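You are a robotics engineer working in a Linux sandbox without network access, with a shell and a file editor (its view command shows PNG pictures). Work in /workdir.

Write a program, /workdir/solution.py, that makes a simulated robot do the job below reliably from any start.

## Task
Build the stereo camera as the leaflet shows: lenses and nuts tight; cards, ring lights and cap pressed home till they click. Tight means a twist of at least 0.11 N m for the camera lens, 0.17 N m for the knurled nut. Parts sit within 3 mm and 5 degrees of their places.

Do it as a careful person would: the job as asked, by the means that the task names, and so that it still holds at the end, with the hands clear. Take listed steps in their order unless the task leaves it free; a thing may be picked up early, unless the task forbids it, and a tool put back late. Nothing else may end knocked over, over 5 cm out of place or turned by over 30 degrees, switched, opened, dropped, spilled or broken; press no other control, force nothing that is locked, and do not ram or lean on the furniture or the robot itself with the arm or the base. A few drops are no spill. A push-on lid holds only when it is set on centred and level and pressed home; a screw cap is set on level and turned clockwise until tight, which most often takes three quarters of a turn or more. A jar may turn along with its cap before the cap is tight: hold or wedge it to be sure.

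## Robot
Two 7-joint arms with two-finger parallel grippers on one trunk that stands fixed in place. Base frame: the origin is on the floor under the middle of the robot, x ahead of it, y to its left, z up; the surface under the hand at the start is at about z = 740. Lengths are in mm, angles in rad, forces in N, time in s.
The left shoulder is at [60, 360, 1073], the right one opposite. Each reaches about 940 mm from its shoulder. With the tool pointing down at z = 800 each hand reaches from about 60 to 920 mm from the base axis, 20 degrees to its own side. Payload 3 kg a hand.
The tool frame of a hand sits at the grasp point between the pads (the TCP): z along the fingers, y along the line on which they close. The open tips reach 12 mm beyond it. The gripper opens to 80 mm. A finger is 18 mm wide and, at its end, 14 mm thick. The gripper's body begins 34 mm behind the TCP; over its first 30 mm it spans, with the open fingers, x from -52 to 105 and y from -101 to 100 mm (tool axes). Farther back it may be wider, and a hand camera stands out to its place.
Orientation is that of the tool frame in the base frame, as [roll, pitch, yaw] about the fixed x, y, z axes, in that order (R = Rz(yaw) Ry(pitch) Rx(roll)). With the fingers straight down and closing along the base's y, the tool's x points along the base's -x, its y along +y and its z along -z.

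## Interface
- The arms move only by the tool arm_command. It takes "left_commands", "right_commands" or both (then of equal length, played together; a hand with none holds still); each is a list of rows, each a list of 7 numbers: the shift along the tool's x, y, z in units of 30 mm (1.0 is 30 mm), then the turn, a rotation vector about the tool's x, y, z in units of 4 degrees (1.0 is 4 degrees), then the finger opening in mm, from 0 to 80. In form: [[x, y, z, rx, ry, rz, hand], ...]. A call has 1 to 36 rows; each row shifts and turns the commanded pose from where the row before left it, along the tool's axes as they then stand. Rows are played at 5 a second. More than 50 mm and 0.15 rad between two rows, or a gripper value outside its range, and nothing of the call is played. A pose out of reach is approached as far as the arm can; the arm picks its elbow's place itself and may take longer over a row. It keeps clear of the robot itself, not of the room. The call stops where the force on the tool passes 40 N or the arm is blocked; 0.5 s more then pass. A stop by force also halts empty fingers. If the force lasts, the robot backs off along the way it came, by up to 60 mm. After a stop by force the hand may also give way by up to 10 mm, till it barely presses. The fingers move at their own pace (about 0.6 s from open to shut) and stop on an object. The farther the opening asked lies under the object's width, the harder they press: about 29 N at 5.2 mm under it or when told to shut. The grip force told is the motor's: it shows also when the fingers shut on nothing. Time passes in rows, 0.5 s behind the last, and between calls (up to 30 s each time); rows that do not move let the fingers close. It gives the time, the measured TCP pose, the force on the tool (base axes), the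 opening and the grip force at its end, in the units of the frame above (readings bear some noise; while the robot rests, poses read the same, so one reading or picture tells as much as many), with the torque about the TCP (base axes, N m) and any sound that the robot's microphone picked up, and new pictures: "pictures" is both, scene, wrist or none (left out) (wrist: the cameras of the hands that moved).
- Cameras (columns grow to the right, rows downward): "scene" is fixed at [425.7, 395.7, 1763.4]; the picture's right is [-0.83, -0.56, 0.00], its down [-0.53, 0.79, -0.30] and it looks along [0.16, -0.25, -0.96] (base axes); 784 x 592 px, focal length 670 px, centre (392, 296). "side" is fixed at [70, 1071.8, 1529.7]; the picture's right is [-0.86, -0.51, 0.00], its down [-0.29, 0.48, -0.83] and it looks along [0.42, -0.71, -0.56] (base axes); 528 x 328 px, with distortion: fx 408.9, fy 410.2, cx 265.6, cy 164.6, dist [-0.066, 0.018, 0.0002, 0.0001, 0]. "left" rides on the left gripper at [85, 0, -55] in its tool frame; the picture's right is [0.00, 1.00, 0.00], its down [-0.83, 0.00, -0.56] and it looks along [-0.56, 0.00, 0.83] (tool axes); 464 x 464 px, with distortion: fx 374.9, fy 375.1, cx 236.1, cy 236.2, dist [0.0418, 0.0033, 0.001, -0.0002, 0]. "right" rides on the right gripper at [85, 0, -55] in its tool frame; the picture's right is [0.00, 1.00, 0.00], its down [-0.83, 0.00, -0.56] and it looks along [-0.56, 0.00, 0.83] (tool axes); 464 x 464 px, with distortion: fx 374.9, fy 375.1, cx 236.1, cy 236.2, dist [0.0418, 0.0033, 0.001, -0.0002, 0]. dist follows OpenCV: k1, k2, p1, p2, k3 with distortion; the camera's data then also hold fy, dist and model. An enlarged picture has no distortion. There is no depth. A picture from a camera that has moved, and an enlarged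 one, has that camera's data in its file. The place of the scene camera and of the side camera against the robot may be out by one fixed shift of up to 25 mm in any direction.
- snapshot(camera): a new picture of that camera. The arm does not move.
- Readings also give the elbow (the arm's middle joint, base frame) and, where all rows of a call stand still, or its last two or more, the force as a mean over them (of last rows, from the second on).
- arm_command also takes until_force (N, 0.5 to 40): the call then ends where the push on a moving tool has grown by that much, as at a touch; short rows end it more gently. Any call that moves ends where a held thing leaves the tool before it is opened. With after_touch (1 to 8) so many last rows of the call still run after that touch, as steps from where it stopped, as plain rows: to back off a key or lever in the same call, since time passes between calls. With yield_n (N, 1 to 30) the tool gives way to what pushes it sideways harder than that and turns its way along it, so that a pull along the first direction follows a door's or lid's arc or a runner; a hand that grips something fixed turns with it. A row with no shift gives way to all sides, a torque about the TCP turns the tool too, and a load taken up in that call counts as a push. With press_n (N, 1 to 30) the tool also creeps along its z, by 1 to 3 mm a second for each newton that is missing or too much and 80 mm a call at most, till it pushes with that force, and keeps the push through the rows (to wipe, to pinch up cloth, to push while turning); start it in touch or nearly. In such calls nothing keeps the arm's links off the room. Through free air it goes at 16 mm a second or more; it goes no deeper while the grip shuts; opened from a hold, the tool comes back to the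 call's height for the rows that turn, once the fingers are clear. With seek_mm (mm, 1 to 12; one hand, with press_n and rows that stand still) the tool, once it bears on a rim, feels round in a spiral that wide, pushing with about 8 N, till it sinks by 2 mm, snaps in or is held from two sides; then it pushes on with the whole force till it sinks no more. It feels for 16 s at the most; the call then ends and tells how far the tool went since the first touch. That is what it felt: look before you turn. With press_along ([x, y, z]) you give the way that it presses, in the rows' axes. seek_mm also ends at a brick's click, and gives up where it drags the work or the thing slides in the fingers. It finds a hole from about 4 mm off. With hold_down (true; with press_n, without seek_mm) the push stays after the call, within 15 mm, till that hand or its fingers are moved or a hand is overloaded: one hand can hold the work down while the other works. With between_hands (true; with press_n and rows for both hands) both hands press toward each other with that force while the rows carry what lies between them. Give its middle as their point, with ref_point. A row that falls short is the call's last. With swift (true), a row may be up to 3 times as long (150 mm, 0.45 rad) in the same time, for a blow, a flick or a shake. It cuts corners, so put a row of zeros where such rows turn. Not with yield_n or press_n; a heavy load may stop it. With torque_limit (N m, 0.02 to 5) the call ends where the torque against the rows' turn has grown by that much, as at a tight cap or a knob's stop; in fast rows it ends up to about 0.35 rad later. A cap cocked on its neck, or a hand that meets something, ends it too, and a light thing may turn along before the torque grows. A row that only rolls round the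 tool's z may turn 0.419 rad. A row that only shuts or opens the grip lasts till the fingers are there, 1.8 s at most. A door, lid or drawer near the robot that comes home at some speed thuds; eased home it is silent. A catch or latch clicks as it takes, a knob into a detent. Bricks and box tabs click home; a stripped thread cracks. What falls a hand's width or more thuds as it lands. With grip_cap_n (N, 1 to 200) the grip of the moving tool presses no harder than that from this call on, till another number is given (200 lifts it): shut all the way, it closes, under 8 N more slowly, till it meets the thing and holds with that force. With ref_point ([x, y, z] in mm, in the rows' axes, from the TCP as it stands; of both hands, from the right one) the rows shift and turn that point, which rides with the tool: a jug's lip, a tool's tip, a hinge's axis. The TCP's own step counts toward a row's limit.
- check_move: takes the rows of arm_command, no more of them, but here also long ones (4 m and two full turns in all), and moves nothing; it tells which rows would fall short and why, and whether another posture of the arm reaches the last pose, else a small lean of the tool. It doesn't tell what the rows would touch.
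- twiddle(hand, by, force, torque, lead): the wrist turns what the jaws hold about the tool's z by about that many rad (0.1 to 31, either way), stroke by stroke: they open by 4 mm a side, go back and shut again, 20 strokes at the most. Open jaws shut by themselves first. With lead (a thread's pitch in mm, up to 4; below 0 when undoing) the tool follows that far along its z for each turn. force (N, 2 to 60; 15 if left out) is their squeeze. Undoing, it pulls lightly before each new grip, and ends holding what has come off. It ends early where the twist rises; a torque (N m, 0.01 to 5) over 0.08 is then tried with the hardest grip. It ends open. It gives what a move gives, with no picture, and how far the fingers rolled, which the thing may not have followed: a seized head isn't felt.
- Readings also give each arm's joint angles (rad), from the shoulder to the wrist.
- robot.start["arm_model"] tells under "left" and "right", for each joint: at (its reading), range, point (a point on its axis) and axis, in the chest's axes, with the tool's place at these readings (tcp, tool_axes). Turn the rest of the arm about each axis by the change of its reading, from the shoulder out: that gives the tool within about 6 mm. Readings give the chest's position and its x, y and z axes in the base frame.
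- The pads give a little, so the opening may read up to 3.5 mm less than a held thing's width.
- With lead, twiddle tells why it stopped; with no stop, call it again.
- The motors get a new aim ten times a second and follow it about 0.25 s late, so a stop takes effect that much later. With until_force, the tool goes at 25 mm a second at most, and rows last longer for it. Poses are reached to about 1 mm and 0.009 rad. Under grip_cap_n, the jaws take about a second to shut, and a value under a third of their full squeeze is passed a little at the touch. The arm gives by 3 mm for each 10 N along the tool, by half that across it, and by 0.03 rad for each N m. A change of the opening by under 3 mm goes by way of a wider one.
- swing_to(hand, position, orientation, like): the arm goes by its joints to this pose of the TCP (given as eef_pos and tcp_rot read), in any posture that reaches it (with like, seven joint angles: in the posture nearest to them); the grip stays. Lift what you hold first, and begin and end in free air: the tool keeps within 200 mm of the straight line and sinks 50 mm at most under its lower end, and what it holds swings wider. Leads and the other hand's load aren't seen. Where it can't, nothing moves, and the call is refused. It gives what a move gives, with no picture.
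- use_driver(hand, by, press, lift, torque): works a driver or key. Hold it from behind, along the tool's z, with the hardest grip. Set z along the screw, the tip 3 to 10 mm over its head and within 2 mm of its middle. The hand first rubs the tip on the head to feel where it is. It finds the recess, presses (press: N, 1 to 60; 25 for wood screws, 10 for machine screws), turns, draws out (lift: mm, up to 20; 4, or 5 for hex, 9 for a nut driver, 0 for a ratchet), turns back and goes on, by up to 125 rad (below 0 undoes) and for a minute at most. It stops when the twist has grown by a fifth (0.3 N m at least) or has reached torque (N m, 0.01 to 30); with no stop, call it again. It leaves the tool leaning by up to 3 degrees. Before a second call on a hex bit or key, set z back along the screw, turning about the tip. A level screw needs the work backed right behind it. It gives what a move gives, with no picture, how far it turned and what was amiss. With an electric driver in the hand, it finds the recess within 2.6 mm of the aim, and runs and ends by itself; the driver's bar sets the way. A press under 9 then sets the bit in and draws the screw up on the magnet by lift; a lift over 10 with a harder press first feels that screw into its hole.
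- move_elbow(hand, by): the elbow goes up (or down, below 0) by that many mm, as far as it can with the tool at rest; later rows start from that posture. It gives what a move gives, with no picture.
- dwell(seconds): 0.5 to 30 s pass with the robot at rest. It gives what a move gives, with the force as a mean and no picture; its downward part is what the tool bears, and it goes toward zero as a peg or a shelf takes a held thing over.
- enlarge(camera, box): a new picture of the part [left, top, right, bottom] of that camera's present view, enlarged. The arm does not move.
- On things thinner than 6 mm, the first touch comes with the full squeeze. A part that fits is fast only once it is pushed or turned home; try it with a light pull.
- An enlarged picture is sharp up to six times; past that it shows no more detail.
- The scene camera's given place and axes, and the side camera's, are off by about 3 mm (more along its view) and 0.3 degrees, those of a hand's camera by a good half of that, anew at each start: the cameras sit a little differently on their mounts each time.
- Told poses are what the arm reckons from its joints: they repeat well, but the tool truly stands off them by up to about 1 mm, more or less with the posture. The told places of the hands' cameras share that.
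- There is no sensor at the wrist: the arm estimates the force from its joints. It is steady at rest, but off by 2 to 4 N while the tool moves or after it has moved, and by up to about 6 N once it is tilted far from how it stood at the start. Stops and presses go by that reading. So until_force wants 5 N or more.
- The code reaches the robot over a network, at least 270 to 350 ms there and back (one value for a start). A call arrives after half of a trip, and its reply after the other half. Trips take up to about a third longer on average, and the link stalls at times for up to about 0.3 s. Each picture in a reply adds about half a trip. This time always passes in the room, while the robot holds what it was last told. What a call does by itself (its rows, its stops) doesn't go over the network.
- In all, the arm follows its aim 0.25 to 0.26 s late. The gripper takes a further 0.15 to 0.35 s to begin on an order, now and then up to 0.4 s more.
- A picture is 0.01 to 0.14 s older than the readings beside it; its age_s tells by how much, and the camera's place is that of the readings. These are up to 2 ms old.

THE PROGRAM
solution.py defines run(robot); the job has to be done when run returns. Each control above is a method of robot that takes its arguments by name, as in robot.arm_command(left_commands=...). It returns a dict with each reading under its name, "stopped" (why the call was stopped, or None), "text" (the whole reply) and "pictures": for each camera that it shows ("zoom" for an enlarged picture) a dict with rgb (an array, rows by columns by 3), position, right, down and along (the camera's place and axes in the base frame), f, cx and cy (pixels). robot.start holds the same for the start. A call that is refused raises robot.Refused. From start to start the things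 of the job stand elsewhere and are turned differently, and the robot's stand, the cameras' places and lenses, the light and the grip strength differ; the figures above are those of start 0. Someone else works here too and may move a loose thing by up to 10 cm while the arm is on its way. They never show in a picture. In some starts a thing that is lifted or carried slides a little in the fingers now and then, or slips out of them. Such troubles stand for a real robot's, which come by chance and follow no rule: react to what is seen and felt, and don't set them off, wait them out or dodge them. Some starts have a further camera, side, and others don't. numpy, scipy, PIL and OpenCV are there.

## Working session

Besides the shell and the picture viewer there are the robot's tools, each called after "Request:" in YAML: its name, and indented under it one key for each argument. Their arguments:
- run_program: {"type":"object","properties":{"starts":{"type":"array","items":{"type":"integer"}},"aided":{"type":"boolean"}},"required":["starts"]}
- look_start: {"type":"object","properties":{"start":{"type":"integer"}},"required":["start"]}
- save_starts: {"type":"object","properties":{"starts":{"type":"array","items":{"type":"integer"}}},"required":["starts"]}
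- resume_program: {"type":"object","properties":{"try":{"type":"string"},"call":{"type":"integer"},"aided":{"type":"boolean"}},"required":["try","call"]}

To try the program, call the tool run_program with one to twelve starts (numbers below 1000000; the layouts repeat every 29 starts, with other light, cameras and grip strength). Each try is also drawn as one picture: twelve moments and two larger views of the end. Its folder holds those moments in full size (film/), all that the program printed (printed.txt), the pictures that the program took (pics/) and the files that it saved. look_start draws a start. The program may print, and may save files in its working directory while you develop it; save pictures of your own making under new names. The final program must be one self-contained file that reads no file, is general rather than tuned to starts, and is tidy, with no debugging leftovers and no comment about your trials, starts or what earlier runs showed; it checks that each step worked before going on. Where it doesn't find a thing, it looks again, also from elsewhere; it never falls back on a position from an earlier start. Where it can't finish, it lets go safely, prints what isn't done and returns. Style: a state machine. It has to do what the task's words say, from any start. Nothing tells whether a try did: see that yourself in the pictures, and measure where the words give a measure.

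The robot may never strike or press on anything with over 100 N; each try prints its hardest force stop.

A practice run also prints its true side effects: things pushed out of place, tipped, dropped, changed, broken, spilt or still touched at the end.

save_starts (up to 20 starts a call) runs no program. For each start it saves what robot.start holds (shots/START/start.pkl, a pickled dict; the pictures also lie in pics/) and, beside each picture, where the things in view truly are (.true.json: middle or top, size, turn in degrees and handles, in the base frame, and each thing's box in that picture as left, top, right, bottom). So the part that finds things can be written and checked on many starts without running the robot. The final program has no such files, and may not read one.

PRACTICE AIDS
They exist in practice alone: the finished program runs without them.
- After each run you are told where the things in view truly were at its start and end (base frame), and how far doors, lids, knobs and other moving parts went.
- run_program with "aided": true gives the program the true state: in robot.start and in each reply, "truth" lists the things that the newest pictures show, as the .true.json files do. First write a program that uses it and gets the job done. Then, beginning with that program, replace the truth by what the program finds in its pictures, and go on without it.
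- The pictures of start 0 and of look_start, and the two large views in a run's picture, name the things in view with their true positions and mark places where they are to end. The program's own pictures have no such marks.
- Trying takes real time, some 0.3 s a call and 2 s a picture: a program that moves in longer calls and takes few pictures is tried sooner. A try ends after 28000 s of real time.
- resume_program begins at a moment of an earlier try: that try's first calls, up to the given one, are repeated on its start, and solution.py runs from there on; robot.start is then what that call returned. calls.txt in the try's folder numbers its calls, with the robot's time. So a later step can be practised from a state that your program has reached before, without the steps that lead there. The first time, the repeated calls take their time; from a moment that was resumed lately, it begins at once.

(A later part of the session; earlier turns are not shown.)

```bash
cd /workdir && cat src/e_plan.py
```

```text
# ---------------------------------------------------------------------------------------------
# Planning
# ---------------------------------------------------------------------------------------------

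@dataclass(frozen=True)
class Grip:
    """A way to hold a part."""
    width: float                # between the pads
    tips: float                 # height of the fingertips above its foot
    period: float = 15          # the hand may be turned by any multiple of this
    across: float = 0           # yaw of the hand against the part
    tilts: tuple = (0, 10, -10, 18, -18, 26, -26, 33, -33)

    def pose(self, thing, yaw, tilt):
        drop = 12 * np.cos(np.radians(tilt)) + 9 * abs(np.sin(np.radians(tilt)))
        return np.array([*thing.position[:2], thing.position[2] + self.tips + drop, yaw, tilt, 0])


@dataclass(frozen=True)
class Seating:
    """How a kind of part goes into the camera."""
    height: float               # of its foot above the table once it is home
    depth: float                # how far above that it may first bear on a rim
    entered: float = 2.5        # within this of home, it has passed that rim
    host: str = 'base'          # what it sits in
    clicks: bool = False


@dataclass(frozen=True)
class Thread:
    """How a part is screwed on."""
    travel: float
    pitch: float
    torque: float               # N m to tighten it with
    stroke: float               # degrees that the hand turns from where it sets the part on
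    tilt: float


# The first grip seats a part. A second one, by a round top, only moves it about the table.
GRIPS = {
    'base': [Grip(74.8, 4, 180, tilts=(0, 10, -10, 18))],
    'green card': [Grip(9.7, 27, 180, across=90)],
    'blue card': [Grip(9.7, 27, 180, across=90)],
    'projector': [Grip(33.8, 25, 180), Grip(17.8, 47.5)],
    'cube': [Grip(29.7, 13, 90), Grip(28.0, 32)],
    'lens': [Grip(29.2, 20.5)],
    'hood': [Grip(53.8, 53, 180, tilts=(0, 10, 18)), Grip(21.8, 78.8)],
    'nut': [Grip(24.2, 2.5, 10)],
    'filter': [Grip(33.1, 6.5)],
    'ring light': [Grip(53.4, 3.5)],
    'cap': [Grip(29.0, 3)],
}
SEATINGS = {
    'green card': Seating(12, 10, 7.8, clicks=True),
    'blue card': Seating(12, 10, 7.8, clicks=True),
    'projector': Seating(12, 10),
    'cube': Seating(12, 10),
    'lens': Seating(45, 3, 1.5, 'cube'),
    'hood': Seating(12, 13),
    'nut': Seating(17, 2, 1.2),
    'filter': Seating(90, 6, 2.5, 'hood'),
    'ring light': Seating(90, 6, 4, 'hood', clicks=True),
    'cap': Seating(90, 6, 4, 'hood', clicks=True),
}
THREADS = {'lens': Thread(2.2, 0.75, 0.17, 80, 0), 'nut': Thread(6.0, 1.0, 0.17, 76, -26)}

# The opening asked for, less a part's width. A part that slips from a gentle hold is not shot away.
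WIDE, LOOSE, GENTLE, SNUG, FIRM = 13.0, 8.0, -3.4, -5.5, -11.0

# The leaflet's steps: each part, and its place along the base.
STEPS = [('green card', -37.5), ('blue card', 37.5), ('projector', 0), ('cube', -75), ('cube', 75),
         ('lens', -75), ('lens', 75), ('hood', 0), ('nut', -141), ('nut', 141), ('filter', -75),
         ('filter', 75), ('ring light', -75), ('ring light', 75), ('cap', 0)]


def skin(solids, step):
    """Points spread over the faces of some blocks."""
    points = []
    for solid in solids:
        ticks = [np.linspace(-1, 1, int(2 * half / step) + 2) for half in solid.half]
        grid = np.array(list(product(*ticks)))
        points.append(solid.centre + grid[np.abs(grid).max(1) == 1] * solid.half)
    return np.vstack(points)


BODY_POINTS = skin(HAND_BODY, 20.0)
WRIST_POINTS = 62 * spread_directions(50)
WRIST_SWEEP = skin([block('hand', 240, 240, -141, -140)], 40.0)     # if it may hang to either side


@lru_cache(None)
def finger_points(opening):
    return skin(fingers(min(opening, 80)), 9.0)


class Ground:
    """A map of how high things stand on the table."""
    PITCH, CORNER, SHAPE = 2.0, np.array([200.0, -800.0]), (550, 900)

    def __init__(self, things):
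        self.heights = np.full(self.SHAPE, TABLE, np.float32)
        hulls = [thing.to_room(solid.corners()) for thing in things for solid in thing.solids]
        for hull in sorted(hulls, key=lambda points: points[:, 2].max()):
            cells = np.rint((hull[:, :2] - self.CORNER) / self.PITCH).astype(np.int32)
            outline = cv2.convexHull(cells[:, ::-1].copy())
            cv2.fillConvexPoly(self.heights, outline, hull[:, 2].max())
        self.widened = {}

    def cells(self, points):
        index = np.rint((points[..., :2] - self.CORNER) / self.PITCH).astype(int)
        return index[..., 0].clip(0, self.SHAPE[0] - 1), index[..., 1].clip(0, self.SHAPE[1] - 1)

    def above(self, points, pad):
        """How far points are above all that is within `pad` of them."""
        if pad not in self.widened:
            size = 2 * round(pad / self.PITCH) + 1
            disc = cv2.getStructuringElement(cv2.MORPH_ELLIPSE, (size, size))
            self.widened[pad] = cv2.dilate(self.heights, disc)
        return points[..., 2] - self.widened[pad][self.cells(points)]

    def headroom(self, poses, points, pad):
        """For each pose, how far the lowest of these points of the tool is above the things."""
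        points = poses[:, None, :3] + points @ tool_axes(poses).transpose(0, 2, 1)
        return self.above(points, pad).min(1)

    def shortfall(self, poses, opening):
        """How much higher each pose has to be for the hand to just clear everything."""
        return np.maximum(1.5 - self.headroom(poses, finger_points(opening), 2),
                          4.5 - self.headroom(poses, BODY_POINTS, 6))

    def elbow_room(self, tabletop):
        """For each cell, how far it is from any thing and from the table's edge."""
        outline = cv2.convexHull(np.column_stack(self.cells(GRID[tabletop])[::-1]).astype(np.int32))
        free = cv2.fillConvexPoly(np.zeros(self.SHAPE, np.uint8), outline, 1)
        free[self.heights > TABLE + 1] = 0
        return cv2.distanceTransform(free, cv2.DIST_L2, 5) * self.PITCH


BARE_TABLE = Ground([])


def nominal_seat(base, step):
    kind, along = step
    return Thing(kind, base.to_room([along, 0, SEATINGS[kind].height]), base.axes)


def has_entered(part, seat):
    """Whether a part is in its seat, though perhaps not yet home."""
    play, lean, offset = (THREADS[seat.kind].travel, 15, 5) if seat.kind in THREADS else (0, 5, 3)
    off = part.position - seat.position
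    return (part.kind == seat.kind and part.lean < lean and np.linalg.norm(off[:2]) < offset
            and -3 < off[2] < SEATINGS[seat.kind].entered + play
            and abs(wrap(part.yaw - seat.yaw, SYMMETRY.get(seat.kind, 1))) < 6)


@dataclass(eq=False)
class Move:
    """One arm takes a part to a target: a seat in the camera, or a free place on the table."""
    arm: Arm
    width: float
    part: Thing
    pick: np.ndarray
    target: Thing
    place: np.ndarray
    cost: float
    is_step: bool = False
    is_tumble: bool = False     # the part is put down as planned and left to settle
    is_resumed: bool = False    # the part is in its seat already
    retries: int = 0

    @property
    def squeeze(self):
        return FIRM if self.part.is_long else SNUG if self.part.lean > 4 else GENTLE

    @property
    def is_on_the_spot(self):
        return self.is_tumble and np.linalg.norm((self.place - self.pick)[:2]) < 40

    def undone(self):
        """The move that takes the part back to where it came from."""
        return Move(self.arm, self.width, self.part, self.place, self.part, self.pick, 0,
                    is_tumble=self.part.lean > 4, retries=3)


def cheapest(moves):
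    return min(filter(None, moves), key=lambda move: move.cost, default=None)


# A part that lies on its side or upside down is taken with the hand tilted one way and put down
# with it tilted the other way. That turns it by a quarter, less a little that it falls by itself.

PICK_TILTS = (-38, -34, -30, -22, -12, 0, 12, 24, 36, 46, 51, 56, 62)
FALLS = (0, 4.5, 9)
RIMS = {'green card': 0, 'blue card': 0, 'projector': 5, 'cube': 11, 'lens': 7, 'nut': 5,
        'filter': 14, 'ring light': 24, 'cap': 12}      # how far from its axis both ends are solid


@dataclass
class Pinch:
    """Two opposite sides of a part that the pads can close on, as the part lies."""
    width: float
    closing: np.ndarray
    face: np.ndarray            # the direction of a face that lies between these sides
    touch: np.ndarray           # points, midway between the sides, where they can be touched
    centre: np.ndarray
    wall: tuple = (0, 0, 0)     # the direction of a face at the centre that bars the fingers


@dataclass
class Turning:
    """A way to take a part as it lies, and the tilt at which to put it down with `up` on top."""
    arm: Arm
    width: float
    pick: np.ndarray
    tilt: float
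    up: np.ndarray              # in the part's axes
    cost: float


def quarters(up):
    """How many quarter turns a part with this side up is from standing."""
    return round(1 - up[2])


def pinches(part):
    along, body = part.axes[:, 2], part.body
    level = unit(np.cross(along, Z)) if 1 < part.lean < 179 else part.axes[:, 0]
    steps = np.linspace(-1, 1, 17)[:, None]
    centre = part.to_room(body.centre)
    spine = centre + steps * body.half[2] * along
    if body.is_round:
        for angle in range(0, 180, 15):
            yield Pinch(2 * body.half[0], turn(along, angle) @ level, along, spine, centre)
    else:
        for k in (0, 1):
            touch = spine + steps[:, None] * body.half[1 - k] * part.axes[:, 1 - k]
            yield Pinch(2 * body.half[k], part.axes[:, k], along, touch.reshape(-1, 3), centre)
    if part.kind in RIMS:
        up = top_face(part)
        rim = part.middle + RIMS[part.kind] * up
        yield Pinch(2 * part.bounds.half[2], along, up, rim + 2.5 * steps * up, rim)
    if part.kind == 'hood' and part.lean > 45:
        for x, width in ((-75, 41.8), (0, 22.0), (75, 41.8)):
            collar, foot = part.to_room([[x, 0, 81], [x, 0, 78.1]])
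            touch = collar + 3 * steps * along
            yield Pinch(width, part.axes[:, 0], along, touch, foot + 2 * Z, wall=along)
        for flange in part.to_room([[-135, 0, 2.5], [135, 0, 2.5]]):
            yield Pinch(5.0, along, top_face(part), flange + 3 * steps * Z, flange)


def pad_overlap(poses, touch):
    """For each pose, over what length the pads lie on the points where a part can be touched."""
    own = np.einsum('npi,nij->npj', touch - poses[:, None, :3], tool_axes(poses))
    on_pad = (np.abs(own[..., 0]) < 8.7) & (own[..., 2] > -7) & (own[..., 2] < 11.7)
    own = np.ma.array(own, mask=np.repeat(~on_pad[..., None], 3, axis=2))
    return np.linalg.norm((own.max(1) - own.min(1)).filled(0), axis=1)


class Planner:
    """Finds the next move toward getting a part into its seat."""

    def __init__(self, arms, loose, others, tabletop, failed):
        self.arms, self.loose, self.others = arms, loose, others
        self.tabletop, self.failed = tabletop, failed
        self.inland = BARE_TABLE.elbow_room(tabletop)
        self.holds = lru_cache(16)(self._holds)

    def next_move(self, base, seat, is_empty):
        things = self.loose + self.others
        for part in self.loose:
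            if has_entered(part, seat):
                return self.resumption(part, seat) or self.righting(part, things, seat)
        for part in self.loose:
            is_on_base = (base.distance(part.outline() * [1, 1, 0] + TABLE * Z).min() < 0
                          and part.position[2] > TABLE + 6)
            if part.lean > 4 or is_on_base and part.kind != seat.kind:
                move = self.righting(part, things, seat) or self.clearing(
                    [part], lambda rest: self.righting(part, rest, seat))
                if move:
                    return move
        if is_empty and not np.isfinite(self.base_cost(base)):
            return self.base_move(base)
        parts = [part for part in self.loose if part.kind == seat.kind]
        return (self.fetch(seat, things)
                or self.clearing([seat] + parts, lambda rest: self.fetch(seat, rest))
                or cheapest(self.righting(part, things, seat) for part in parts
                            if not self.can_pick(part, Ground(without(things, part)))))

    def strain(self, arm, poses, opening, ground, purpose):
        """How awkward each pose is; infinite where it is out of reach or would touch something."""
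        stretch, twist, wrist = arm.posture(poses)
        stretch = np.maximum(stretch, arm.posture(poses + 90 * np.eye(6)[2])[0])
        twist = np.abs(twist - np.mean(arm.twist_range))
        costs = (0.003 * poses[:, 4] ** 2 + twist / 300
                 + 0.05 * np.maximum(stretch - 675, 0) + 0.1 * np.maximum(twist - 135, 0))
        for failed_arm, pose in self.failed:
            costs += 6 * (failed_arm is arm) * (np.abs(poses - pose).max(1) < 25)
        costs[(stretch > FULL_STRETCH - (12 if purpose == 'seat' else 6)) | (twist > 152)] = np.inf
        costs[ground.above(wrist[:, None] + WRIST_POINTS, 18).min(1) < 5] = np.inf
        along = tool_axes(poses)[:, :, 2]
        is_straight = (along[:, :2] * unit(poses[:, :2] - arm.shoulder[:2])).sum(1) > 0.58
        flange = (poses[:, :3] - 207 * along)[is_straight]
        costs[is_straight] += 12 * (ground.above(flange[:, None] + WRIST_SWEEP, 18).min(1) < 0)
        open_ = np.isfinite(costs)
        if open_.any():
            tips, poses = finger_points(opening), poses[open_]
            clear = ((ground.headroom(poses, tips, 2) > -0.5)
                     & (ground.headroom(poses, BODY_POINTS, 6) > 4))
            costs[open_] += (np.where(clear, 0, np.inf)
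                             + 2 * (ground.headroom(poses, tips, 8) < -0.5)
                             + 2 * (ground.headroom(poses, BODY_POINTS, 18) < 8))
        return costs

    # ----- Parts that stand -----

    def _holds(self, arm, grip, thing, ground, purpose):
        """The best poses to 'pick', 'put' or 'seat' a thing, with their costs.

        There is one for each way the thing can lie in the hand: tilt and yaw against the thing.
        """
        thread = THREADS.get(thing.kind) if purpose == 'seat' else None
        stroke = thread.stroke if thread else 0
        yaws = thing.yaw + grip.across + stroke / 2 + np.arange(-720, 720, grip.period)
        yaws = yaws[np.abs(yaws - arm.bearing(thing.position) - np.mean(arm.twist_range)) < 185]
        poses = np.array([grip.pose(thing, yaw, tilt) for yaw in yaws
                          for tilt in ([thread.tilt] if thread else grip.tilts)])
        opening = grip.width + (WIDE if purpose == 'pick' else LOOSE)
        costs = np.max([self.strain(arm, screwed(poses, back), opening, ground, purpose)
                        for back in np.linspace(0, stroke, 1 + int(stroke / 15))], axis=0)
        best, symmetry = {}, min(SYMMETRY.get(thing.kind, 1), 180)
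        for cost, pose in zip(costs, poses):
            lie = (pose[4], round(pose[3] - thing.yaw) % symmetry)
            if cost < best.get(lie, (np.inf,))[0]:
                best[lie] = (cost, pose)
        return best

    def can_pick(self, part, ground):
        return any(self.holds(arm, GRIPS[part.kind][0], part, ground, 'pick') for arm in self.arms)

    def seatings(self, seat, ground):
        grip = GRIPS[seat.kind][0]
        return [(cost, arm, pose) for arm in self.arms
                for cost, pose in self.holds(arm, grip, seat, ground, 'seat').values()]

    def seat_cost(self, seat, ground):
        return min((cost for cost, _, _ in self.seatings(seat, ground)), default=np.inf)

    def resumption(self, part, seat):
        """A move that takes hold of a part in its seat again, to fasten it."""
        ground = Ground(without(self.loose + self.others, part))
        return cheapest(Move(arm, GRIPS[part.kind][0].width, part,
                             np.r_[pose[:3] + part.position - seat.position, pose[3:]],
                             seat, pose, cost, is_step=True, is_resumed=True)
                        for cost, arm, pose in self.seatings(seat, ground))

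    def transfer(self, part, target, ground, is_step):
        """The best way for one arm to take a part to a target, if there is one."""
        moves, grips = [], GRIPS[part.kind]
        for arm, grip in product(self.arms, grips[:1] if is_step else grips):
            picks = self.holds(arm, grip, part, ground, 'pick')
            places = picks and self.holds(arm, grip, target, ground, 'seat' if is_step else 'put')
            for lie in picks.keys() & places.keys():
                (pick_cost, pick), (place_cost, place) = picks[lie], places[lie]
                cost = pick_cost + place_cost + 5 * (grip is not grips[0])
                moves.append(Move(arm, grip.width, part, pick, target, place, cost, is_step))
        return cheapest(moves)

    def free_places(self, thing, ground, toward):
        """Places on the table with room for a thing, the handiest first."""
        room, places = ground.elbow_room(self.tabletop), []
        spots = GRID[::6, ::6][self.tabletop[::6, ::6]]
        period = min(SYMMETRY.get(thing.kind, 1), 180)
        for yaw in thing.yaw + np.arange(0, period, 30):
            outline = standing(thing.kind, 0, 0, yaw).outline(12.0)[:, :2]
            margin = room[ground.cells(spots[:, None] + outline)].min(1)
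            costs = (np.linalg.norm(spots - toward, axis=1) - 4 * np.minimum(margin, 60)
                     + 0.2 * abs(wrap(yaw - thing.yaw, period)))
            places += [(costs[k], *spots[k], yaw) for k in np.flatnonzero(margin > 22)]
        return [standing(thing.kind, *place[1:]) for place in sorted(places)[:250]]

    def relocation(self, thing, rest, toward, follow_up):
        """A move of a thing to a free place, from where `follow_up` gives a finite further cost."""
        ground, moves = Ground(rest), []
        for place in self.free_places(thing, ground, toward):
            move = self.transfer(thing, place, ground, False)
            further = follow_up(place, ground) if move else np.inf
            if np.isfinite(further):
                move.cost += further + 8
                moves.append(move)
                if len(moves) == 6:
                    break
        return cheapest(moves)

    def fetch(self, seat, things):
        """A move that seats a part of the right kind, or hands it to where it can be fetched."""
        def onward(place, ground):
            move = self.transfer(place, seat, ground, True)
            return move.cost if move else np.inf

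        parts = [(part, Ground(without(things, part))) for part in things
                 if part.kind == seat.kind and part.lean <= 4 and part not in self.others]
        move = cheapest(self.transfer(part, seat, ground, True) for part, ground in parts)
        if move and move.cost < 15:
            return move
        middle = np.array([560.0, seat.position[1] / 2])
        return cheapest([move] + [self.relocation(part, without(things, part), middle, onward)
                                  for part, ground in parts if self.seatings(seat, ground)])

    def clearing(self, hemmed, plan):
        """A move that takes a loose thing away from some others, so that `plan` finds a move."""
        things = self.loose + self.others
        spots = np.array([thing.middle for thing in hemmed])
        near = sorted((thing for thing in self.loose if thing not in hemmed and thing.lean <= 4
                       and 'card' not in thing.kind and thing.distance(spots).min() < 150),
                      key=lambda thing: thing.distance(spots).min() - 2 * thing.bounds.half[2])
        if not near or not plan(without(things, *near)):
            return None
        for blocker in [thing for thing in near if plan(without(things, thing))] + near:
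            move = self.relocation(
                blocker, without(things, blocker), blocker.position[:2],
                lambda place, _: 0 if place.distance(spots).min() > 150 else np.inf)
            if move:
                return move
        return None

    def base_cost(self, base):
        """How awkward the most demanding steps are with the base standing so."""
        fixed = [thing for thing in self.others if thing.kind in ('holder', 'leaflet')]
        bare, hooded = Ground(fixed), Ground(fixed + [nominal_seat(base, ('hood', 0))])
        return sum(self.seat_cost(nominal_seat(base, step), hooded if step[0] == 'nut' else bare)
                   for step in STEPS if step[0] in ('lens', 'hood', 'nut'))

    def base_move(self, base):
        """A move of the base to where the arms can do every step."""
        return self.relocation(base, without(self.loose + self.others, base),
                               np.array([620.0, base.position[1] / 2]),
                               lambda place, _: self.base_cost(place))

    # ----- Parts that have fallen -----

    def turnings(self, part, ground):
        """The ways to take a part and put it down no farther from standing, the best first."""
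        found, now = [], quarters(top_face(part) @ part.axes)
        for pinch, side in product(pinches(part), (1, -1)):
            if pinch.width > 76 or abs(pinch.closing[2]) > 0.5:
                continue
            closing = side * pinch.closing
            yaw = np.degrees(np.arctan2(-closing[0], closing[1]))
            pose = np.r_[pinch.centre, yaw, 0, np.degrees(np.arcsin(closing[2]))]
            level, flank = tool_axes(pose), np.cross(closing, pinch.face)
            for up in (pinch.face, -pinch.face, flank, -flank):
                angle = np.degrees(np.arctan2(-up @ level[:, 0], -up @ level[:, 2]))
                if quarters(up @ part.axes) < now and abs(angle) < 105 or abs(angle) <= 45:
                    found += self.tiltings(part, ground, pinch, pose, up @ part.axes, angle)
        return sorted(found, key=lambda turning: turning.cost)

    def tiltings(self, part, ground, pinch, pose, up, angle):
        """The pairs of tilts with which one pinch can turn a part by `angle`."""
        is_card = 'card' in part.kind and not quarters(up)
        if any(pinch.wall):     # the part may swivel till the wall meets the fingertips
            pairs = [(tilt, 45 - abs(tilt) / 2) for tilt in PICK_TILTS
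                     if abs(tilt) >= 30 and abs(angle) > 45]
        else:
            pairs = product(PICK_TILTS, FALLS if abs(angle) > 45 and not is_card else [0])
        triples = [(tilt, tilt - angle - np.sign(tilt - angle) * fall, fall)
                   for tilt, fall in pairs]
        triples = [triple for triple in triples if -46 < triple[1] < 70]
        if not triples:
            return []
        first, second, fall = np.transpose(triples)
        poses = pose + np.outer(first, np.eye(6)[4])
        axes, corners = tool_axes(poses), part.corners() - pinch.centre
        too_deep = np.maximum(-30 - (axes[:, :, 2] @ corners.T).min(1), 0)
        poses[:, :3] -= axes[:, :, 2] * too_deep[:, None]
        poses[:, :3] -= np.outer((pinch.wall @ axes @ finger_points(0).T).min(1), pinch.wall)
        landing = np.outer(second, np.eye(6)[4])
        vertical = np.einsum('nij,nj->ni', axes, tool_axes(landing)[:, 2])
        landing[:, 2] = (TABLE + ((poses[:, :3] - pinch.centre) * vertical).sum(1)
                         - (vertical @ corners.T).min(1) - 11 * is_card)
        too_low = BARE_TABLE.shortfall(landing, pinch.width + LOOSE).clip(0)
        poses[:, :3] += vertical * too_low[:, None]
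        poses[:, 2] += ground.shortfall(poses, pinch.width + WIDE).clip(0)
        overlap = pad_overlap(poses, pinch.touch)
        lever = np.linalg.norm((pinch.centre - part.middle)[:2])
        costs = (20 * quarters(up) + 0.5 * fall + 0.003 * second ** 2 + 0.15 * abs(pose[5])
                 + (lever / 35) ** 2 + np.where(overlap > 3, 40 / overlap.clip(1, 14), np.inf))
        found = []
        for arm in self.arms:
            middle = arm.bearing(pose) + np.mean(arm.twist_range)
            picks = poses + np.eye(6)[3] * (middle + wrap(pose[3] - middle) - pose[3])
            strains = costs + self.strain(arm, picks, pinch.width + WIDE, ground, 'pick')
            found += [Turning(arm, pinch.width - 0.2, picks[k], second[k], up, strains[k])
                      for k in np.argsort(strains)[:2] if np.isfinite(strains[k])]
        return found

    def landing(self, turning, part, ground, room):
        """The best places on the table at which a turning can end."""
        arm, pick, load = turning.arm, turning.pick, in_tool(part, turning.pick)
        spots = GRID[::8, ::8][self.tabletop[::8, ::8]]
        spots = np.vstack([pick[:2], spots])
        costs = (np.linalg.norm(spots - pick[:2], axis=1) / 60
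                 - room[ground.cells(spots)].clip(0, 90) / 30
                 + np.abs(np.linalg.norm(spots - arm.shoulder[:2], axis=1) - 600).clip(100) / 40)
        costs[0] -= 2
        costs[self.inland[ground.cells(spots)] < 60] = np.inf
        some = np.argsort(costs)[:16]
        pose = np.array([0, 0, 0, 0, turning.tilt, 0])
        z = TABLE - in_room(load, pose).corners()[:, 2].min()
        poses = np.array([[*spot, z, pick[3] + swing, turning.tilt, 0]
                          for spot in spots[some] for swing in range(-180, 181, 30)])
        costs = (np.repeat(costs[some], 13) + np.abs(poses[:, 3] - pick[3]) / 60 + turning.cost
                 + self.strain(arm, poses, turning.width + LOOSE, ground, 'put'))
        costs[ground.headroom(poses, load.outline(8.0), 12) < -1.5] = np.inf
        if part.is_long:        # it may settle well to one side
            costs += 8 * (ground.headroom(poses, load.outline(20.0), 60) < -1.5)
        moves = []
        each_swing = costs.reshape(-1, 13).argmin(0) * 13 + np.arange(13)
        for k in {*np.argsort(costs)[:3], *each_swing[::2]}:
            held = in_room(load, poses[k])
            moves += [Move(arm, turning.width, part, pick, resting(held, held.axes @ turning.up),
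                           poses[k], costs[k], is_tumble=True)] * bool(np.isfinite(costs[k]))
        return moves

    def slotting(self, turning, part, ground, seat):
        """Moves that turn a card straight into its slot, since it hardly stands by itself."""
        arm, load, poses = turning.arm, in_tool(part, turning.pick), []
        yaw = wrap(seat.yaw - in_room(load, np.array([0, 0, 0, 0, turning.tilt, 0])).yaw)
        for swing in (-360, -180, 0, 180, 360):
            pose = np.array([0, 0, 0, yaw + swing, turning.tilt, 0])
            poses.append(np.r_[seat.position - in_room(load, pose).position, pose[3:]])
        costs = self.strain(arm, np.array(poses), turning.width + LOOSE, ground, 'seat')
        return [Move(arm, turning.width, part, turning.pick, seat, pose, cost, is_step=True)
                for cost, pose in zip(costs + turning.cost - 12, poses) if np.isfinite(cost)]

    def righting(self, part, things, seat):
        """A move that turns a part toward standing, or else takes it to where that can be done."""
        ground = Ground(without(things, part))
        return self.first_turn(part, ground, ground.elbow_room(self.tabletop), seat, 3)

    def first_turn(self, part, ground, room, seat, limit):
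        """The first of some moves that stand a part up. It leaves fewer quarters than `limit`."""
        turnings = self.turnings(part, ground)
        for left in range(limit):
            moves = []
            for turning in [t for t in turnings if quarters(t.up) == left][:8]:
                moves += self.landing(turning, part, ground, room)
                if 'card' in part.kind and part.kind == seat.kind and not left:
                    moves += self.slotting(turning, part, ground, seat)
            for move in sorted(moves, key=lambda move: move.cost):
                if move.is_step or (self.first_turn(move.target, ground, room, seat, left) if left
                                    else self.can_pick(move.target, ground)):
                    return move
        return None
```

```bash
cd /workdir && cat src/f_build.py
```

```text
# ---------------------------------------------------------------------------------------------
# The state machine
# ---------------------------------------------------------------------------------------------

SEARCH_ORDER = ('hood', 'leaflet', 'green card', 'blue card', 'holder', 'ring light', 'projector',
                'cube', 'filter', 'cap', 'nut', 'lens')
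HOLDER_FLOOR = TABLE + 5
CLEAR_HEIGHT = TABLE + 92       # above any loose part
SEATED = 2.2                    # how far from home a part may be seen and count as there
MOST_SETBACKS, MOST_CHOICES = 16, 50    # for one step

# Where to try a card's slot, along and across it.
TAPS = [(1.6, 0), (-1.6, 0), (0, 1.4), (0, -1.4), (1.6, 1.4), (-1.6, -1.4), (1.6, -1.4),
        (-1.6, 1.4), (3.2, 0), (-3.2, 0)]

# Where the hands look from, as [x, y, z, yaw, tilt]: first from the robot's side, then from others.
FIRST_VIEWS = {
    'left': [(620, 480, 1150, 0, 20), (740, 300, 1100, 0, 0), (620, 180, 1150, 0, 20)],
    'right': [(620, -340, 1150, 0, 20), (740, -160, 1100, 0, 0), (620, -100, 1150, 0, 20)],
}
OTHER_VIEWS = {
    'left': [(720, 620, 1060, 30, 15), (790, 380, 1060, -90, 15), (770, 160, 1060, -90, 15),
             (520, 200, 1060, -90, 25)],
    'right': [(720, -400, 1060, -30, 15), (790, -300, 1060, 90, 15), (770, -130, 1060, 90, 15),
              (520, -150, 1060, 90, 25)],
}


class Builder:
    """Works through the leaflet. Each state is a method that returns the next one."""

    def __init__(self, robot):
        self.robot = robot
        self.arms = [Arm(robot, 'left'), Arm(robot, 'right')]
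        self.base, self.mounted, self.loose, self.fixtures = None, [], [], {}
        self.tabletop, self.mirages = None, []
        self.move, self.stale = None, False
        self.begin_step()

    def begin_step(self):
        self.setbacks, self.choices, self.failed = 0, 0, []
        self.watchful, self.fastened = True, False

    def run(self):
        state = self.survey
        while state and self.setbacks <= MOST_SETBACKS + 3:
            try:
                state = state()
            except (Setback, self.robot.Refused, ValueError) as trouble:
                print(f'Setback: {trouble}')
                self.setbacks += 1
                state = self.recover
        for kind, _ in STEPS[len(self.mounted):]:
            print(f'Not done: {kind}')

    @property
    def assembly(self):
        return [self.base] + self.mounted if self.base else []

    @property
    def scene(self):
        return self.assembly + self.loose + list(self.fixtures.values())

    @property
    def missing(self):
        """The kinds of the parts that are still to be fitted and are not on the map."""
        wanted = Counter(kind for kind, _ in STEPS[len(self.mounted):])
        return list((wanted - Counter(thing.kind for thing in self.loose)).elements())

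    def seat(self):
        """Where the part of the present step belongs, judged from the part that takes it."""
        kind, along = step = STEPS[len(self.mounted)]
        seat = nominal_seat(self.base, step)
        host = self.host(seat)
        seat.position[:2] = host.to_room([0 if host.kind == 'cube' else along, 0, 0])[:2]
        return seat

    def host(self, seat):
        return min((thing for thing in self.assembly if thing.kind == SEATINGS[seat.kind].host),
                   key=lambda thing: np.linalg.norm(thing.position - seat.position))

    # ----- Getting about -----

    def clear_height(self, arm, poses):
        """The least height of the TCP at which hand and load clear everything at these poses."""
        load = [arm.load.outline(10.0)] if arm.load else []
        points = np.vstack([BODY_POINTS, finger_points(round(arm.opening))] + load)
        poses = np.array([at_height(pose, 0) for pose in poses])
        height = (24 if arm.load else 16) - Ground(self.scene).headroom(poses, points, 18).min()
        if arm.load and self.move.is_on_the_spot:
            return height
        return max(height, CLEAR_HEIGHT - TABLE - BARE_TABLE.headroom(poses, points, 2).min())

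    def travel(self, arm, goal):
        """Takes a hand over everything to a pose, or as far down toward it as is clear."""
        for other in self.arms:
            if other is not arm or arm.is_wound and not arm.load:
                self.park(other)
        self.cross(arm, goal)

    def cross(self, arm, goal):
        pace, goal = LADEN if arm.load else SWIFT, np.array(goal, float)
        goal = arm.drawn_in([at_height(goal, max(goal[2], self.clear_height(arm, [goal])))])[0]
        start, change = arm.pose, goal - arm.pose
        count = 1 + int(max(np.linalg.norm(change[:2]) / pace[0],
                            np.linalg.norm(change[3:]) / pace[1]))
        first = at_height(start, max(start[2], min(goal[2], CLEAR_HEIGHT)))
        path = np.linspace(first, goal, 3 * count + 1)
        path[:, 2] = np.maximum(path[:, 2], self.clear_height(arm, arm.drawn_in(path)))
        if path[0, 2] > start[2] + 1:
            arm.to_height(path[0, 2], LADEN if arm.load else STEADY).wait()
        for pose in arm.drawn_in(path[3::3]):
            arm.to(pose, (1.4 * pace[0], pace[1] + 0.1))
        if path[-1, 2] > goal[2] + 1:
            arm.wait().to(goal, STEADY)
        arm.wait().play(swift=pace is SWIFT)
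        if np.abs(arm.measured - goal).max() > 3:
            arm.to(goal).wait().play()
        if np.abs(arm.measured - goal).max() > 6:
            self.failed.append((arm, goal))
            raise OutOfReach(f'the {arm.side} arm fell short')

    def park(self, arm):
        rest = np.array([420, 570 * arm.sign, 1040, 0, 0, 0])
        if np.abs(arm.pose - rest).max() > 10:
            with suppress(Setback):
                self.cross(arm, rest)
        if arm.is_wound or np.abs(arm.pose - rest).max() > 10:
            arm.to_height(max(arm.pose[2], rest[2])).play()
            arm.unwind(rest)

    # ----- Looking -----

    def look_from(self, arm, pose):
        """A picture from a pose, or from as near to it as the arm gets."""
        with suppress(OutOfReach):
            self.travel(arm, pose)
        return arm.look()

    def observe(self, arm):
        """Takes a picture, and notes if it shows something near the hand that is not on the map."""
        view = arm.look()
        if self.watchful:
            survey = Survey([view])
            for thing in self.scene + ([arm.held] if arm.load else []):
                survey.explain(thing, 10.0)
            strange = survey.share(set(HUES) - {'table', 'blue'}, TABLE + 10) > 0.8
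            near = np.linalg.norm(GRID - arm.pose[:2], axis=2) < 220
            strange = (strange & near & self.tabletop).astype(np.uint8)
            self.stale |= bool(cv2.erode(strange, np.ones((4, 4), np.uint8)).any())
        return view

    def locate_assembly(self, view, seat, load=()):
        """Fits what is built so far, above all around a seat."""
        level = slide(Z, TABLE - self.base.position[2])
        rest = without(self.scene, *self.assembly) + list(load)
        trials = [(level, on_table(self.base, 4, 1), 0), (level, on_table(self.base, 10, 3), 0.05)]
        _, group = best_fit([view], self.assembly, rest, trials, seat.position)
        ways = on_table(self.base, 1, 0.5) + [slide(Z, 0.7)]
        score, count = fit([view], group, rest, ways, False, seat.position)
        if score < 0.35 or count < 60:
            raise Setback('the base is not where it was')
        self.base, *self.mounted = group
        host = self.host(seat)
        if host is not self.base:
            ways = [slide(X, 0.4), slide(Y, 0.4), swivel(Z, 0.2)]
            fit([view], [host], self.assembly + rest, ways, False, seat.position)

    def measure_load(self, arm, view):
        """Fits the held part, to learn how it lies in the fingers, in which it may have slid."""
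        part, (along, across, _) = arm.held, turn(Z, arm.pose[3]).T
        lever = part.position - arm.measured[:3]

        def trial(drop, swing, sideways, upward, degrees, handicap):
            twist = slide(turn(across, swing) @ lever - lever - drop * Z, 1) + swivel(across, swing)
            ways = [slide(along, sideways), slide(Z, upward), swivel(across, degrees),
                    slide(across, 0.7)]
            return twist, ways + ([] if part.looks_round else [swivel(Z, 0.5)]), handicap

        trials = [trial(0, 0, 0.8, 0.4, 0.3, 0), trial(0, 0, 2, 0.7, 2, 0.1)]
        for drop in np.arange(6, min(part.corners()[:, 2].max() - arm.pose[2] + 18, 27), 9):
            trials += [trial(drop, 0, 1, 2.5, 3, 0.15), trial(drop, 0, 4, 2.5, 6, 0.25)]
        if self.move.retries:
            trials += [trial(0, swing, 2, 2, 3, 0.15) for swing in (-18, -9, 9, 18)]
        score, (part,) = best_fit([view], [part], self.scene, trials)
        if score > 0.3:
            arm.load = in_tool(part, arm.measured)

    def search(self, views, faintest):
        """Brings the map up to date. Tells whether it then has the base and all the parts."""
        survey = Survey(views)
        self.tabletop = survey.tabletop if self.tabletop is None else self.tabletop
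        if not self.find_assembly(survey):
            return False
        for thing in self.assembly:
            survey.explain(thing)
        self.loose = [thing for thing in self.loose
                      if thing.certainty == GUESSED or survey.still_shows(thing, self.scene)]
        for thing in self.loose:
            survey.explain(thing)
        for kind in SEARCH_ORDER:
            (self.find_standing if kind in SEATINGS else self.find_fixture)(survey, kind)
        for kind in self.missing:
            if kind == self.seat().kind or sum(mirage.kind == kind for mirage in self.mirages) < 2:
                merit, guess = likeliest_place(kind, views, self.scene, self.tabletop, self.mirages)
                self.loose += [guess] if merit > faintest else []
        return not self.missing

    def find_assembly(self, survey):
        """Looks for what is built so far, both where it was and where its colours show."""
        anchor = next((thing for thing in self.mounted if thing.kind == 'hood'), self.base)
        model = (standing(anchor.kind, 0, 0, 0, anchor.position[2]) if anchor
                 else standing('base', 0, 0))
        found = [thing for sure, thing in survey.find(model, 1, []) if sure > 0.4]
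        if not self.mounted:
            self.base = found[0] if found else self.base
            return bool(found)
        views = {survey.best_view(thing, self.loose) for thing in [anchor] + found}
        twists = [np.r_[(thing.position - anchor.position)[:2], 0, 0, 0, 0]
                  + swivel(Z, wrap(thing.yaw - anchor.yaw, SYMMETRY[anchor.kind]))
                  for thing in [anchor] + found]
        score, group = best_fit(list(views), self.assembly, [],
                                [(twist, on_table(anchor, 5, 2), 0) for twist in twists])
        if score > 0.35:
            self.base, *self.mounted = group
        return score > 0.35

    def find_standing(self, survey, kind):
        """Looks for missing parts that stand. Once one may have fallen, that is only a guess."""
        model = standing(kind, 0, 0, 0, HOLDER_FLOOR if 'card' in kind else TABLE)
        for sure, thing in survey.find(model, self.missing.count(kind), self.scene):
            if sure * credit(thing.middle, kind, self.mirages) > (0.5 if self.move else 0.28):
                thing.certainty = GUESSED if self.move else PRESUMED
                self.loose.append(thing)
                survey.explain(thing)

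    def find_fixture(self, survey, kind):
        """Notes the leaflet, or the holder that the cards stand in."""
        cards = [thing.position[:2] for thing in self.loose if 'card' in thing.kind]
        if kind not in self.fixtures:
            if kind == 'leaflet' and (board := survey.leaflet()):
                self.fixtures[kind] = board
            gap = cards[1] - cards[0] if len(cards) == 2 else np.zeros(2)
            if kind == 'holder' and 45 < np.linalg.norm(gap) < 75:
                yaw = np.degrees(np.arctan2(gap[1], gap[0]))
                self.fixtures[kind] = standing(kind, *np.mean(cards, 0), yaw)
        if kind in self.fixtures:
            survey.explain(self.fixtures[kind], 4.0)

    def strike_off(self, thing):
        self.loose.remove(thing)
        self.mirages.append(thing)
        raise Setback(f'the {thing.kind} is not where it was thought to be')

    # ----- States that find out what to do -----

    def survey(self):
        views = []
        for places, faintest in ((FIRST_VIEWS, 0.3), (OTHER_VIEWS, 0.02)):
            views += [self.look_from(arm, [*place, 0])
                      for arm in self.arms for place in places[arm.side]]
            if self.search(views, faintest):
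                break
        self.stale = False
        if not self.base:
            raise Setback('the base is nowhere to be seen')
        return self.calibrate

    def calibrate(self):
        """Each hand looks at the base from three sides to learn how its camera sits."""
        for arm in self.arms[::-1]:
            if arm.mount is None:
                place, bearing = self.base.position[:2], arm.bearing(self.base.position)
                views = [self.look_from(arm, [*place, 900, bearing + twist, 0, 0])
                         for twist in (0, 80, -80)]
                mount, score, misfit = calibrate(views, self.base, self.scene)
                if score < 0.3 or misfit > 0.9:
                    raise Setback('the base is not where it was')
                arm.mount = mount
        return self.choose

    def choose(self):
        self.choices += 1
        if len(self.mounted) == len(STEPS) or self.choices > MOST_CHOICES:
            return self.finish
        if self.stale:
            self.watchful = False
            return self.survey
        if any(thing.certainty == GUESSED for thing in self.loose):
            return self.examine
        planner = Planner(self.arms, self.loose, without(self.scene, *self.loose), self.tabletop,
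                          self.failed)
        move = planner.next_move(self.base, self.seat(), not self.mounted)
        if not move:
            raise Setback(f'there is no way to fetch a {self.seat().kind}')
        self.move = move
        return self.sight if move.is_step and move.part.kind == 'hood' else self.approach

    def examine(self):
        """Looks at a part from three sides to tell how it lies."""
        guess = next(thing for thing in self.loose if thing.certainty == GUESSED)
        arm = min(self.arms, key=lambda arm: np.linalg.norm(arm.shoulder - guess.middle))
        is_far = np.linalg.norm((arm.shoulder - guess.middle)[:2]) > 760
        middle, spread = (0, 55) if is_far else (np.mean(arm.twist_range), 115)
        twists = middle + np.array([spread, 0, -spread]) + (0, 25, -25)[self.setbacks % 3]
        size = np.linalg.norm(guess.bounds.half)
        offset = [min(20 - 0.6 * size, 0), 0, 50 + 1.3 * size]
        views = [self.look_from(arm, [*guess.middle + turn(Z, yaw) @ offset, yaw, 0, 0])
                 for yaw in arm.bearing(guess.middle) + twists]
        seat = self.seat()
        if seat.distance(guess.middle[None])[0] < 20 and guess.kind != 'hood':
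            self.locate_assembly(views[1], seat)
        sure, part = identify(guess, views, without(self.scene, guess), self.tabletop)
        seat = self.seat()
        if sure < (0.35 if has_entered(part, seat) else 0.5):
            self.strike_off(guess)
        self.loose.remove(guess)
        if has_entered(part, seat):
            is_fast = self.fastened or part.kind not in THREADS and not SEATINGS[part.kind].clicks
            if is_fast and part.position[2] - seat.position[2] < SEATED:
                return self.tick_off
            part = seat.placed([*seat.position[:2], part.position[2]], seat.axes)
        part.certainty = EXAMINED
        self.loose.append(part)
        return self.choose

    # ----- States that move a part -----

    def sight(self):
        """The hood hides the base from the hand that holds it, so that hand looks beforehand."""
        arm = self.move.arm
        self.travel(arm, at_height(self.move.place, 900))
        self.locate_assembly(self.observe(arm), self.move.target)
        self.move.target = self.seat()
        return self.approach

    def approach(self):
        """Looks at the part from just above it, and takes aim."""
        move, arm, is_long = self.move, self.move.arm, self.move.part.is_long
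        arm.opening = min(move.width + (LOOSE if move.is_resumed else WIDE), 80)
        self.travel(arm, [*move.pick[:2], move.pick[2] + (90 if is_long else 60), move.pick[3],
                          max(move.pick[4], -26), move.pick[5]])
        view, part = self.observe(arm), move.part.copy()
        score, count = fit([view], [part], without(self.scene, move.part),
                           on_table(part, 4, 2 if is_long else 5))
        if score < 0.25 and move.part.certainty == PRESUMED:
            self.strike_off(move.part)
        if score < (0.55 if move.part.certainty == PRESUMED else 0.3) or count < 25:
            self.failed.append((arm, move.pick))
            move.part.certainty = GUESSED
        if self.stale or move.part.certainty == GUESSED:
            return self.choose
        swing = Rotation.from_matrix(part.axes @ move.part.axes.T).as_rotvec(degrees=True)[2]
        move.pick = turned_about(move.pick, move.part.middle, swing)
        move.pick[:3] += part.middle - move.part.middle
        move.part.position, move.part.axes = part.position, part.axes
        for pose in [move.pick] + ([move.place] if abs(move.place[4]) > 28 else []):
            if not arm.reaches([at_height(pose, arm.pose[2]), pose]):
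                self.failed.append((arm, pose))
                return self.choose
        return self.grasp

    def grasp(self):
        move, arm = self.move, self.move.arm
        short = move.pick - slide(tool_axes(move.pick)[:, 2], 7 * move.part.is_long)
        arm.to_over(short, move.part.corners()[:, 2].max() + 20 - short[2])
        arm.to(short, GUARDED).to(move.pick, GUARDED)
        is_stopped = arm.play(until_force=10) and arm.pose[2] > move.pick[2] + 2
        if not is_stopped:
            arm.grip(move.width + move.squeeze).wait().play(grip_cap_n=200)
        if is_stopped or not arm.grips(move.width):
            self.failed.append((arm, move.pick))
            move.part.certainty = GUESSED
            raise Setback(f'the fingers did not get hold of the {move.part.kind}')
        arm.load, self.fastened = in_tool(move.part, at_height(move.pick, arm.measured[2])), False
        self.loose = without(self.loose, move.part)
        self.base = None if move.part is self.base else self.base
        if move.is_resumed:
            return self.fasten
        arm.to_height(arm.pose[2] + 14, (7, 2))
        return self.carry

    def carry(self):
        move, arm = self.move, self.move.arm
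        self.travel(arm, move.place)
        self.check_hold(arm)
        if not move.is_tumble:
            view = self.observe(arm)
            self.measure_load(arm, view)
            if move.is_step and arm.load.kind != 'hood':
                self.locate_assembly(view, move.target, [arm.held])
                move.target = self.seat()
        return self.set_down

    def check_hold(self, arm):
        if not arm.grips(self.move.width):
            raise Setback(f'the {self.move.part.kind} has left the fingers')

    def set_down(self):
        """Lowers the part by touch, and feels for the opening if it lands on the rim."""
        move, arm = self.move, self.move.arm
        kind = move.part.kind
        is_slotted = move.is_step or 'card' in kind and not move.is_tumble
        seating = SEATINGS[kind] if is_slotted else Seating(0, 0, 9)
        goal = move.place.copy() if move.is_tumble else arm.pose_for(move.target, move.place)
        goal[2] += THREADS[kind].travel if move.is_step and kind in THREADS else 0
        arm.clicked = False
        arm.to_over(goal, 70 if kind == 'hood' else seating.depth + 24)
        if is_slotted:
            arm.grip(move.width + FIRM).play()
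        if not arm.to(at_height(goal, goal[2] + seating.depth + 6), GUARDED).play(until_force=9):
            arm.to(at_height(arm.pose + goal - arm.measured, arm.pose[2] - 2), CREEP)

        def is_in():
            return arm.clicked or arm.measured[2] - goal[2] < seating.entered

        for force in (6, 12):
            arm.to_height(goal[2] - 0.3 * force - 3, CREEP).play(until_force=force)
            if is_in():
                break
        if is_slotted and not is_in():
            self.feel_for_opening(arm, is_in)
        self.check_hold(arm)
        if not is_in():
            raise Setback(f'the {kind} does not go in')
        return self.fasten if move.is_step else self.put_down

    def feel_for_opening(self, arm, is_in):
        """Seeks the opening for a part that has landed on its rim."""
        kind, centre = arm.load.kind, arm.pose
        if 'card' in kind:          # rubbing on the rim would swivel it in the fingers
            for tap in TAPS:
                above = centre + slide(turn(Z, centre[3]) @ [*tap, 3], 1)
                arm.to_height(above[2], CREEP).to(above, CREEP).wait()
                arm.to_height(centre[2] - 8, CREEP).play(until_force=7)
                if is_in():
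                    break
        elif kind in THREADS:       # a harder push would drag the base
            for phase in np.linspace(0, np.pi, 30):
                arm.to(centre + 2 * np.sin(phase) * slide(turn(Z, 458 * phase) @ X, 1))
            arm.wait(3).play(press_n=3)
        else:
            arm.wait(3).play(press_n=9, seek_mm=3)

    def let_go(self, part, certainty):
        """Takes a part off the hand's account and puts it on the map."""
        self.move.arm.load, part.certainty = None, certainty
        if part.kind == 'base':
            self.base = part
        else:
            self.loose.append(part)

    def open_hand(self):
        arm = self.move.arm
        arm.grip(max(self.move.width + LOOSE, arm.opening)).wait()
        arm.to_height(arm.pose[2] + 24, (8, 2))

    def put_down(self):
        move, arm = self.move, self.move.arm
        if move.is_tumble:
            self.let_go(move.target, GUESSED)
        else:
            held, floor = arm.held, move.target.position[2]
            self.let_go(standing(held.kind, *held.position[:2], held.yaw, floor), PRESUMED)
        self.open_hand()
        self.cross(arm, arm.pose)
        return self.choose

    # ----- States that fasten a part in its seat -----

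    def fasten(self):
        move, arm = self.move, self.move.arm
        if move.part.kind in THREADS:
            return self.start_thread
        home = arm.pose_for(move.target, arm.pose)[2]
        self.let_go(move.target, GUESSED)
        clicks = SEATINGS[move.part.kind].clicks
        if clicks or move.is_resumed:
            arm.grip(move.width + FIRM).to_height(home - 8, CREEP).play(until_force=18)
        self.open_hand()
        return self.push_home if clicks and not arm.clicked else self.inspect

    def push_home(self):
        """Presses on a part with the fingertips, where the grip was too weak to make it click."""
        move, arm = self.move, self.move.arm
        tip = tool_axes(move.place) @ [-9 * np.sign(round(move.place[4])), 0, 12]
        top = at_height(move.target.position, move.target.corners()[:, 2].max())
        touch = np.r_[top - tip, move.place[3:]]
        above = at_height(touch, touch[2] + 23)
        arm.to_height(above[2]).grip(move.width - 24).to(above).play()
        self.fastened = arm.to_height(touch[2] - 14, CREEP).play(until_force=30)
        arm.to(above, (8, 2))
        return self.inspect

    def start_thread(self):
        """Turns the part under a light push, swaying a little so that it finds the thread."""
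        move, arm = self.move, self.move.arm
        thread, start, centre = THREADS[move.part.kind], arm.pose, arm.held.position
        for index, angle in enumerate(np.linspace(0, thread.stroke, 7)[1:]):
            sway = slide([np.cos(2.2 * index), np.sin(2.2 * index), 0], 0.8 * (index < 5))
            arm.to(turned_about(start, centre, -angle) + sway, (5, 8))
        arm.play(press_n=4)
        self.check_hold(arm)
        move.target.position[:2] = arm.held.position[:2]
        self.let_go(move.target, GUESSED)
        move.place = GRIPS[move.part.kind][0].pose(move.target, move.place[3], thread.tilt)
        move.place[2] += thread.travel - 1
        arm.grip(move.width + LOOSE).to(screwed(move.place, thread.stroke)).play()
        return self.ratchet if thread.tilt else self.spin

    def spin(self):
        """Screws a part home with the wrist alone."""
        arm, thread = self.move.arm, THREADS[self.move.part.kind]
        for _ in range(3):
            if arm.twiddle(by=12, force=15, torque=thread.torque, lead=thread.pitch):
                self.fastened = True
                self.open_hand()
                return self.inspect
        raise Setback(f'the {self.move.part.kind} does not get tight')

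    def ratchet(self):
        """Runs a part down its thread in short strokes of a leaning hand, which clears the hood."""
        move, arm, thread = self.move, self.move.arm, THREADS[self.move.part.kind]
        turns = (move.part.position[2] - move.target.position[2] if move.is_resumed
                 else thread.travel) / thread.pitch
        for _ in range(int(360 * turns / thread.stroke / 3)):
            for _ in range(3):
                arm.grip(move.width + LOOSE).to(move.place, STROKE).grip(move.width + GENTLE)
                arm.to(screwed(move.place, thread.stroke), STROKE).wait()
            arm.play(swift=True)
            self.check_hold(arm)
        return self.tighten

    def tighten(self):
        """Goes on in firm strokes that begin slowly, till two in a row meet the full twist."""
        move, arm, thread = self.move, self.move.arm, THREADS[self.move.part.kind]
        was_tight = False
        for _ in range(20):
            arm.grip(move.width + LOOSE).to(move.place, STROKE).wait().play(swift=True)
            arm.grip(0).wait().play(grip_cap_n=31)
            self.check_hold(arm)
            arm.to(screwed(move.place, 21), CREEP).wait()
            is_tight = arm.play(torque_limit=thread.torque)
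            arm.to(screwed(move.place, 36 if is_tight else thread.stroke), GUARDED).wait().play()
            if is_tight and was_tight:
                self.fastened = True
                self.open_hand()
                return self.inspect
            was_tight = is_tight
        raise Setback(f'the {move.part.kind} does not get tight')

    def inspect(self):
        """Looks whether the part sits where it should. If in doubt, it is left to be examined."""
        move, arm = self.move, self.move.arm
        self.cross(arm, [*move.place[:2], move.place[2] + (95 if move.part.kind == 'hood' else 60),
                         move.place[3], max(move.place[4], -26), 0])
        view = self.observe(arm)
        if move.part.kind != 'hood':
            self.locate_assembly(view, move.target)
        part, across = self.seat(), turn(Z, arm.pose[3])[:, 1]
        ways = [slide(Z, 3), slide(across, 1)]
        score, _ = fit([view], [part], without(self.scene, move.target), ways)
        is_seen_home = score > 0.5 and abs(part.position[2] - self.seat().position[2]) < SEATED
        if not is_seen_home and not (SEATINGS[part.kind].clicks and arm.clicked):
            return self.choose
        self.loose.remove(move.target)
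        return self.tick_off

    def tick_off(self):
        self.mounted.append(self.seat())
        self.mirages = []
        self.begin_step()
        return self.choose

    # ----- States for when something goes wrong, and for the end -----

    def recover(self):
        """Tries again with what is still held, or puts it back and looks the table over."""
        move = self.move
        for arm in self.arms:
            arm.rows = []
            arm.take_bearings()
            if arm.load and arm.grips(move.width):
                if self.setbacks > MOST_SETBACKS:
                    return self.finish
                arm.to_height(arm.pose[2] + 15, (5, 2))
                move.retries += 1
                if move.retries == 3 or arm.load.kind == 'hood':
                    self.failed.append((arm, move.place))
                    self.move, self.stale = move.undone(), True
                return self.carry
            arm.load = None
            if arm.opening < arm.reading('grip_width') + 4:
                arm.grip(arm.reading('grip_width') + LOOSE).wait()
            arm.to_height(max(arm.pose[2], self.clear_height(arm, [arm.pose])), (15, 2)).play()
        return self.survey if self.setbacks <= MOST_SETBACKS else self.finish

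    def finish(self):
        """Sets down whatever is still held, and takes both hands clear."""
        for arm in self.arms:
            if arm.load:
                arm.to_height(TABLE, GUARDED).play(until_force=8)
                self.let_go(arm.held, GUESSED)
                self.open_hand()
        for arm in self.arms:
            self.park(arm)


def run(robot):
    Builder(robot).run()
```

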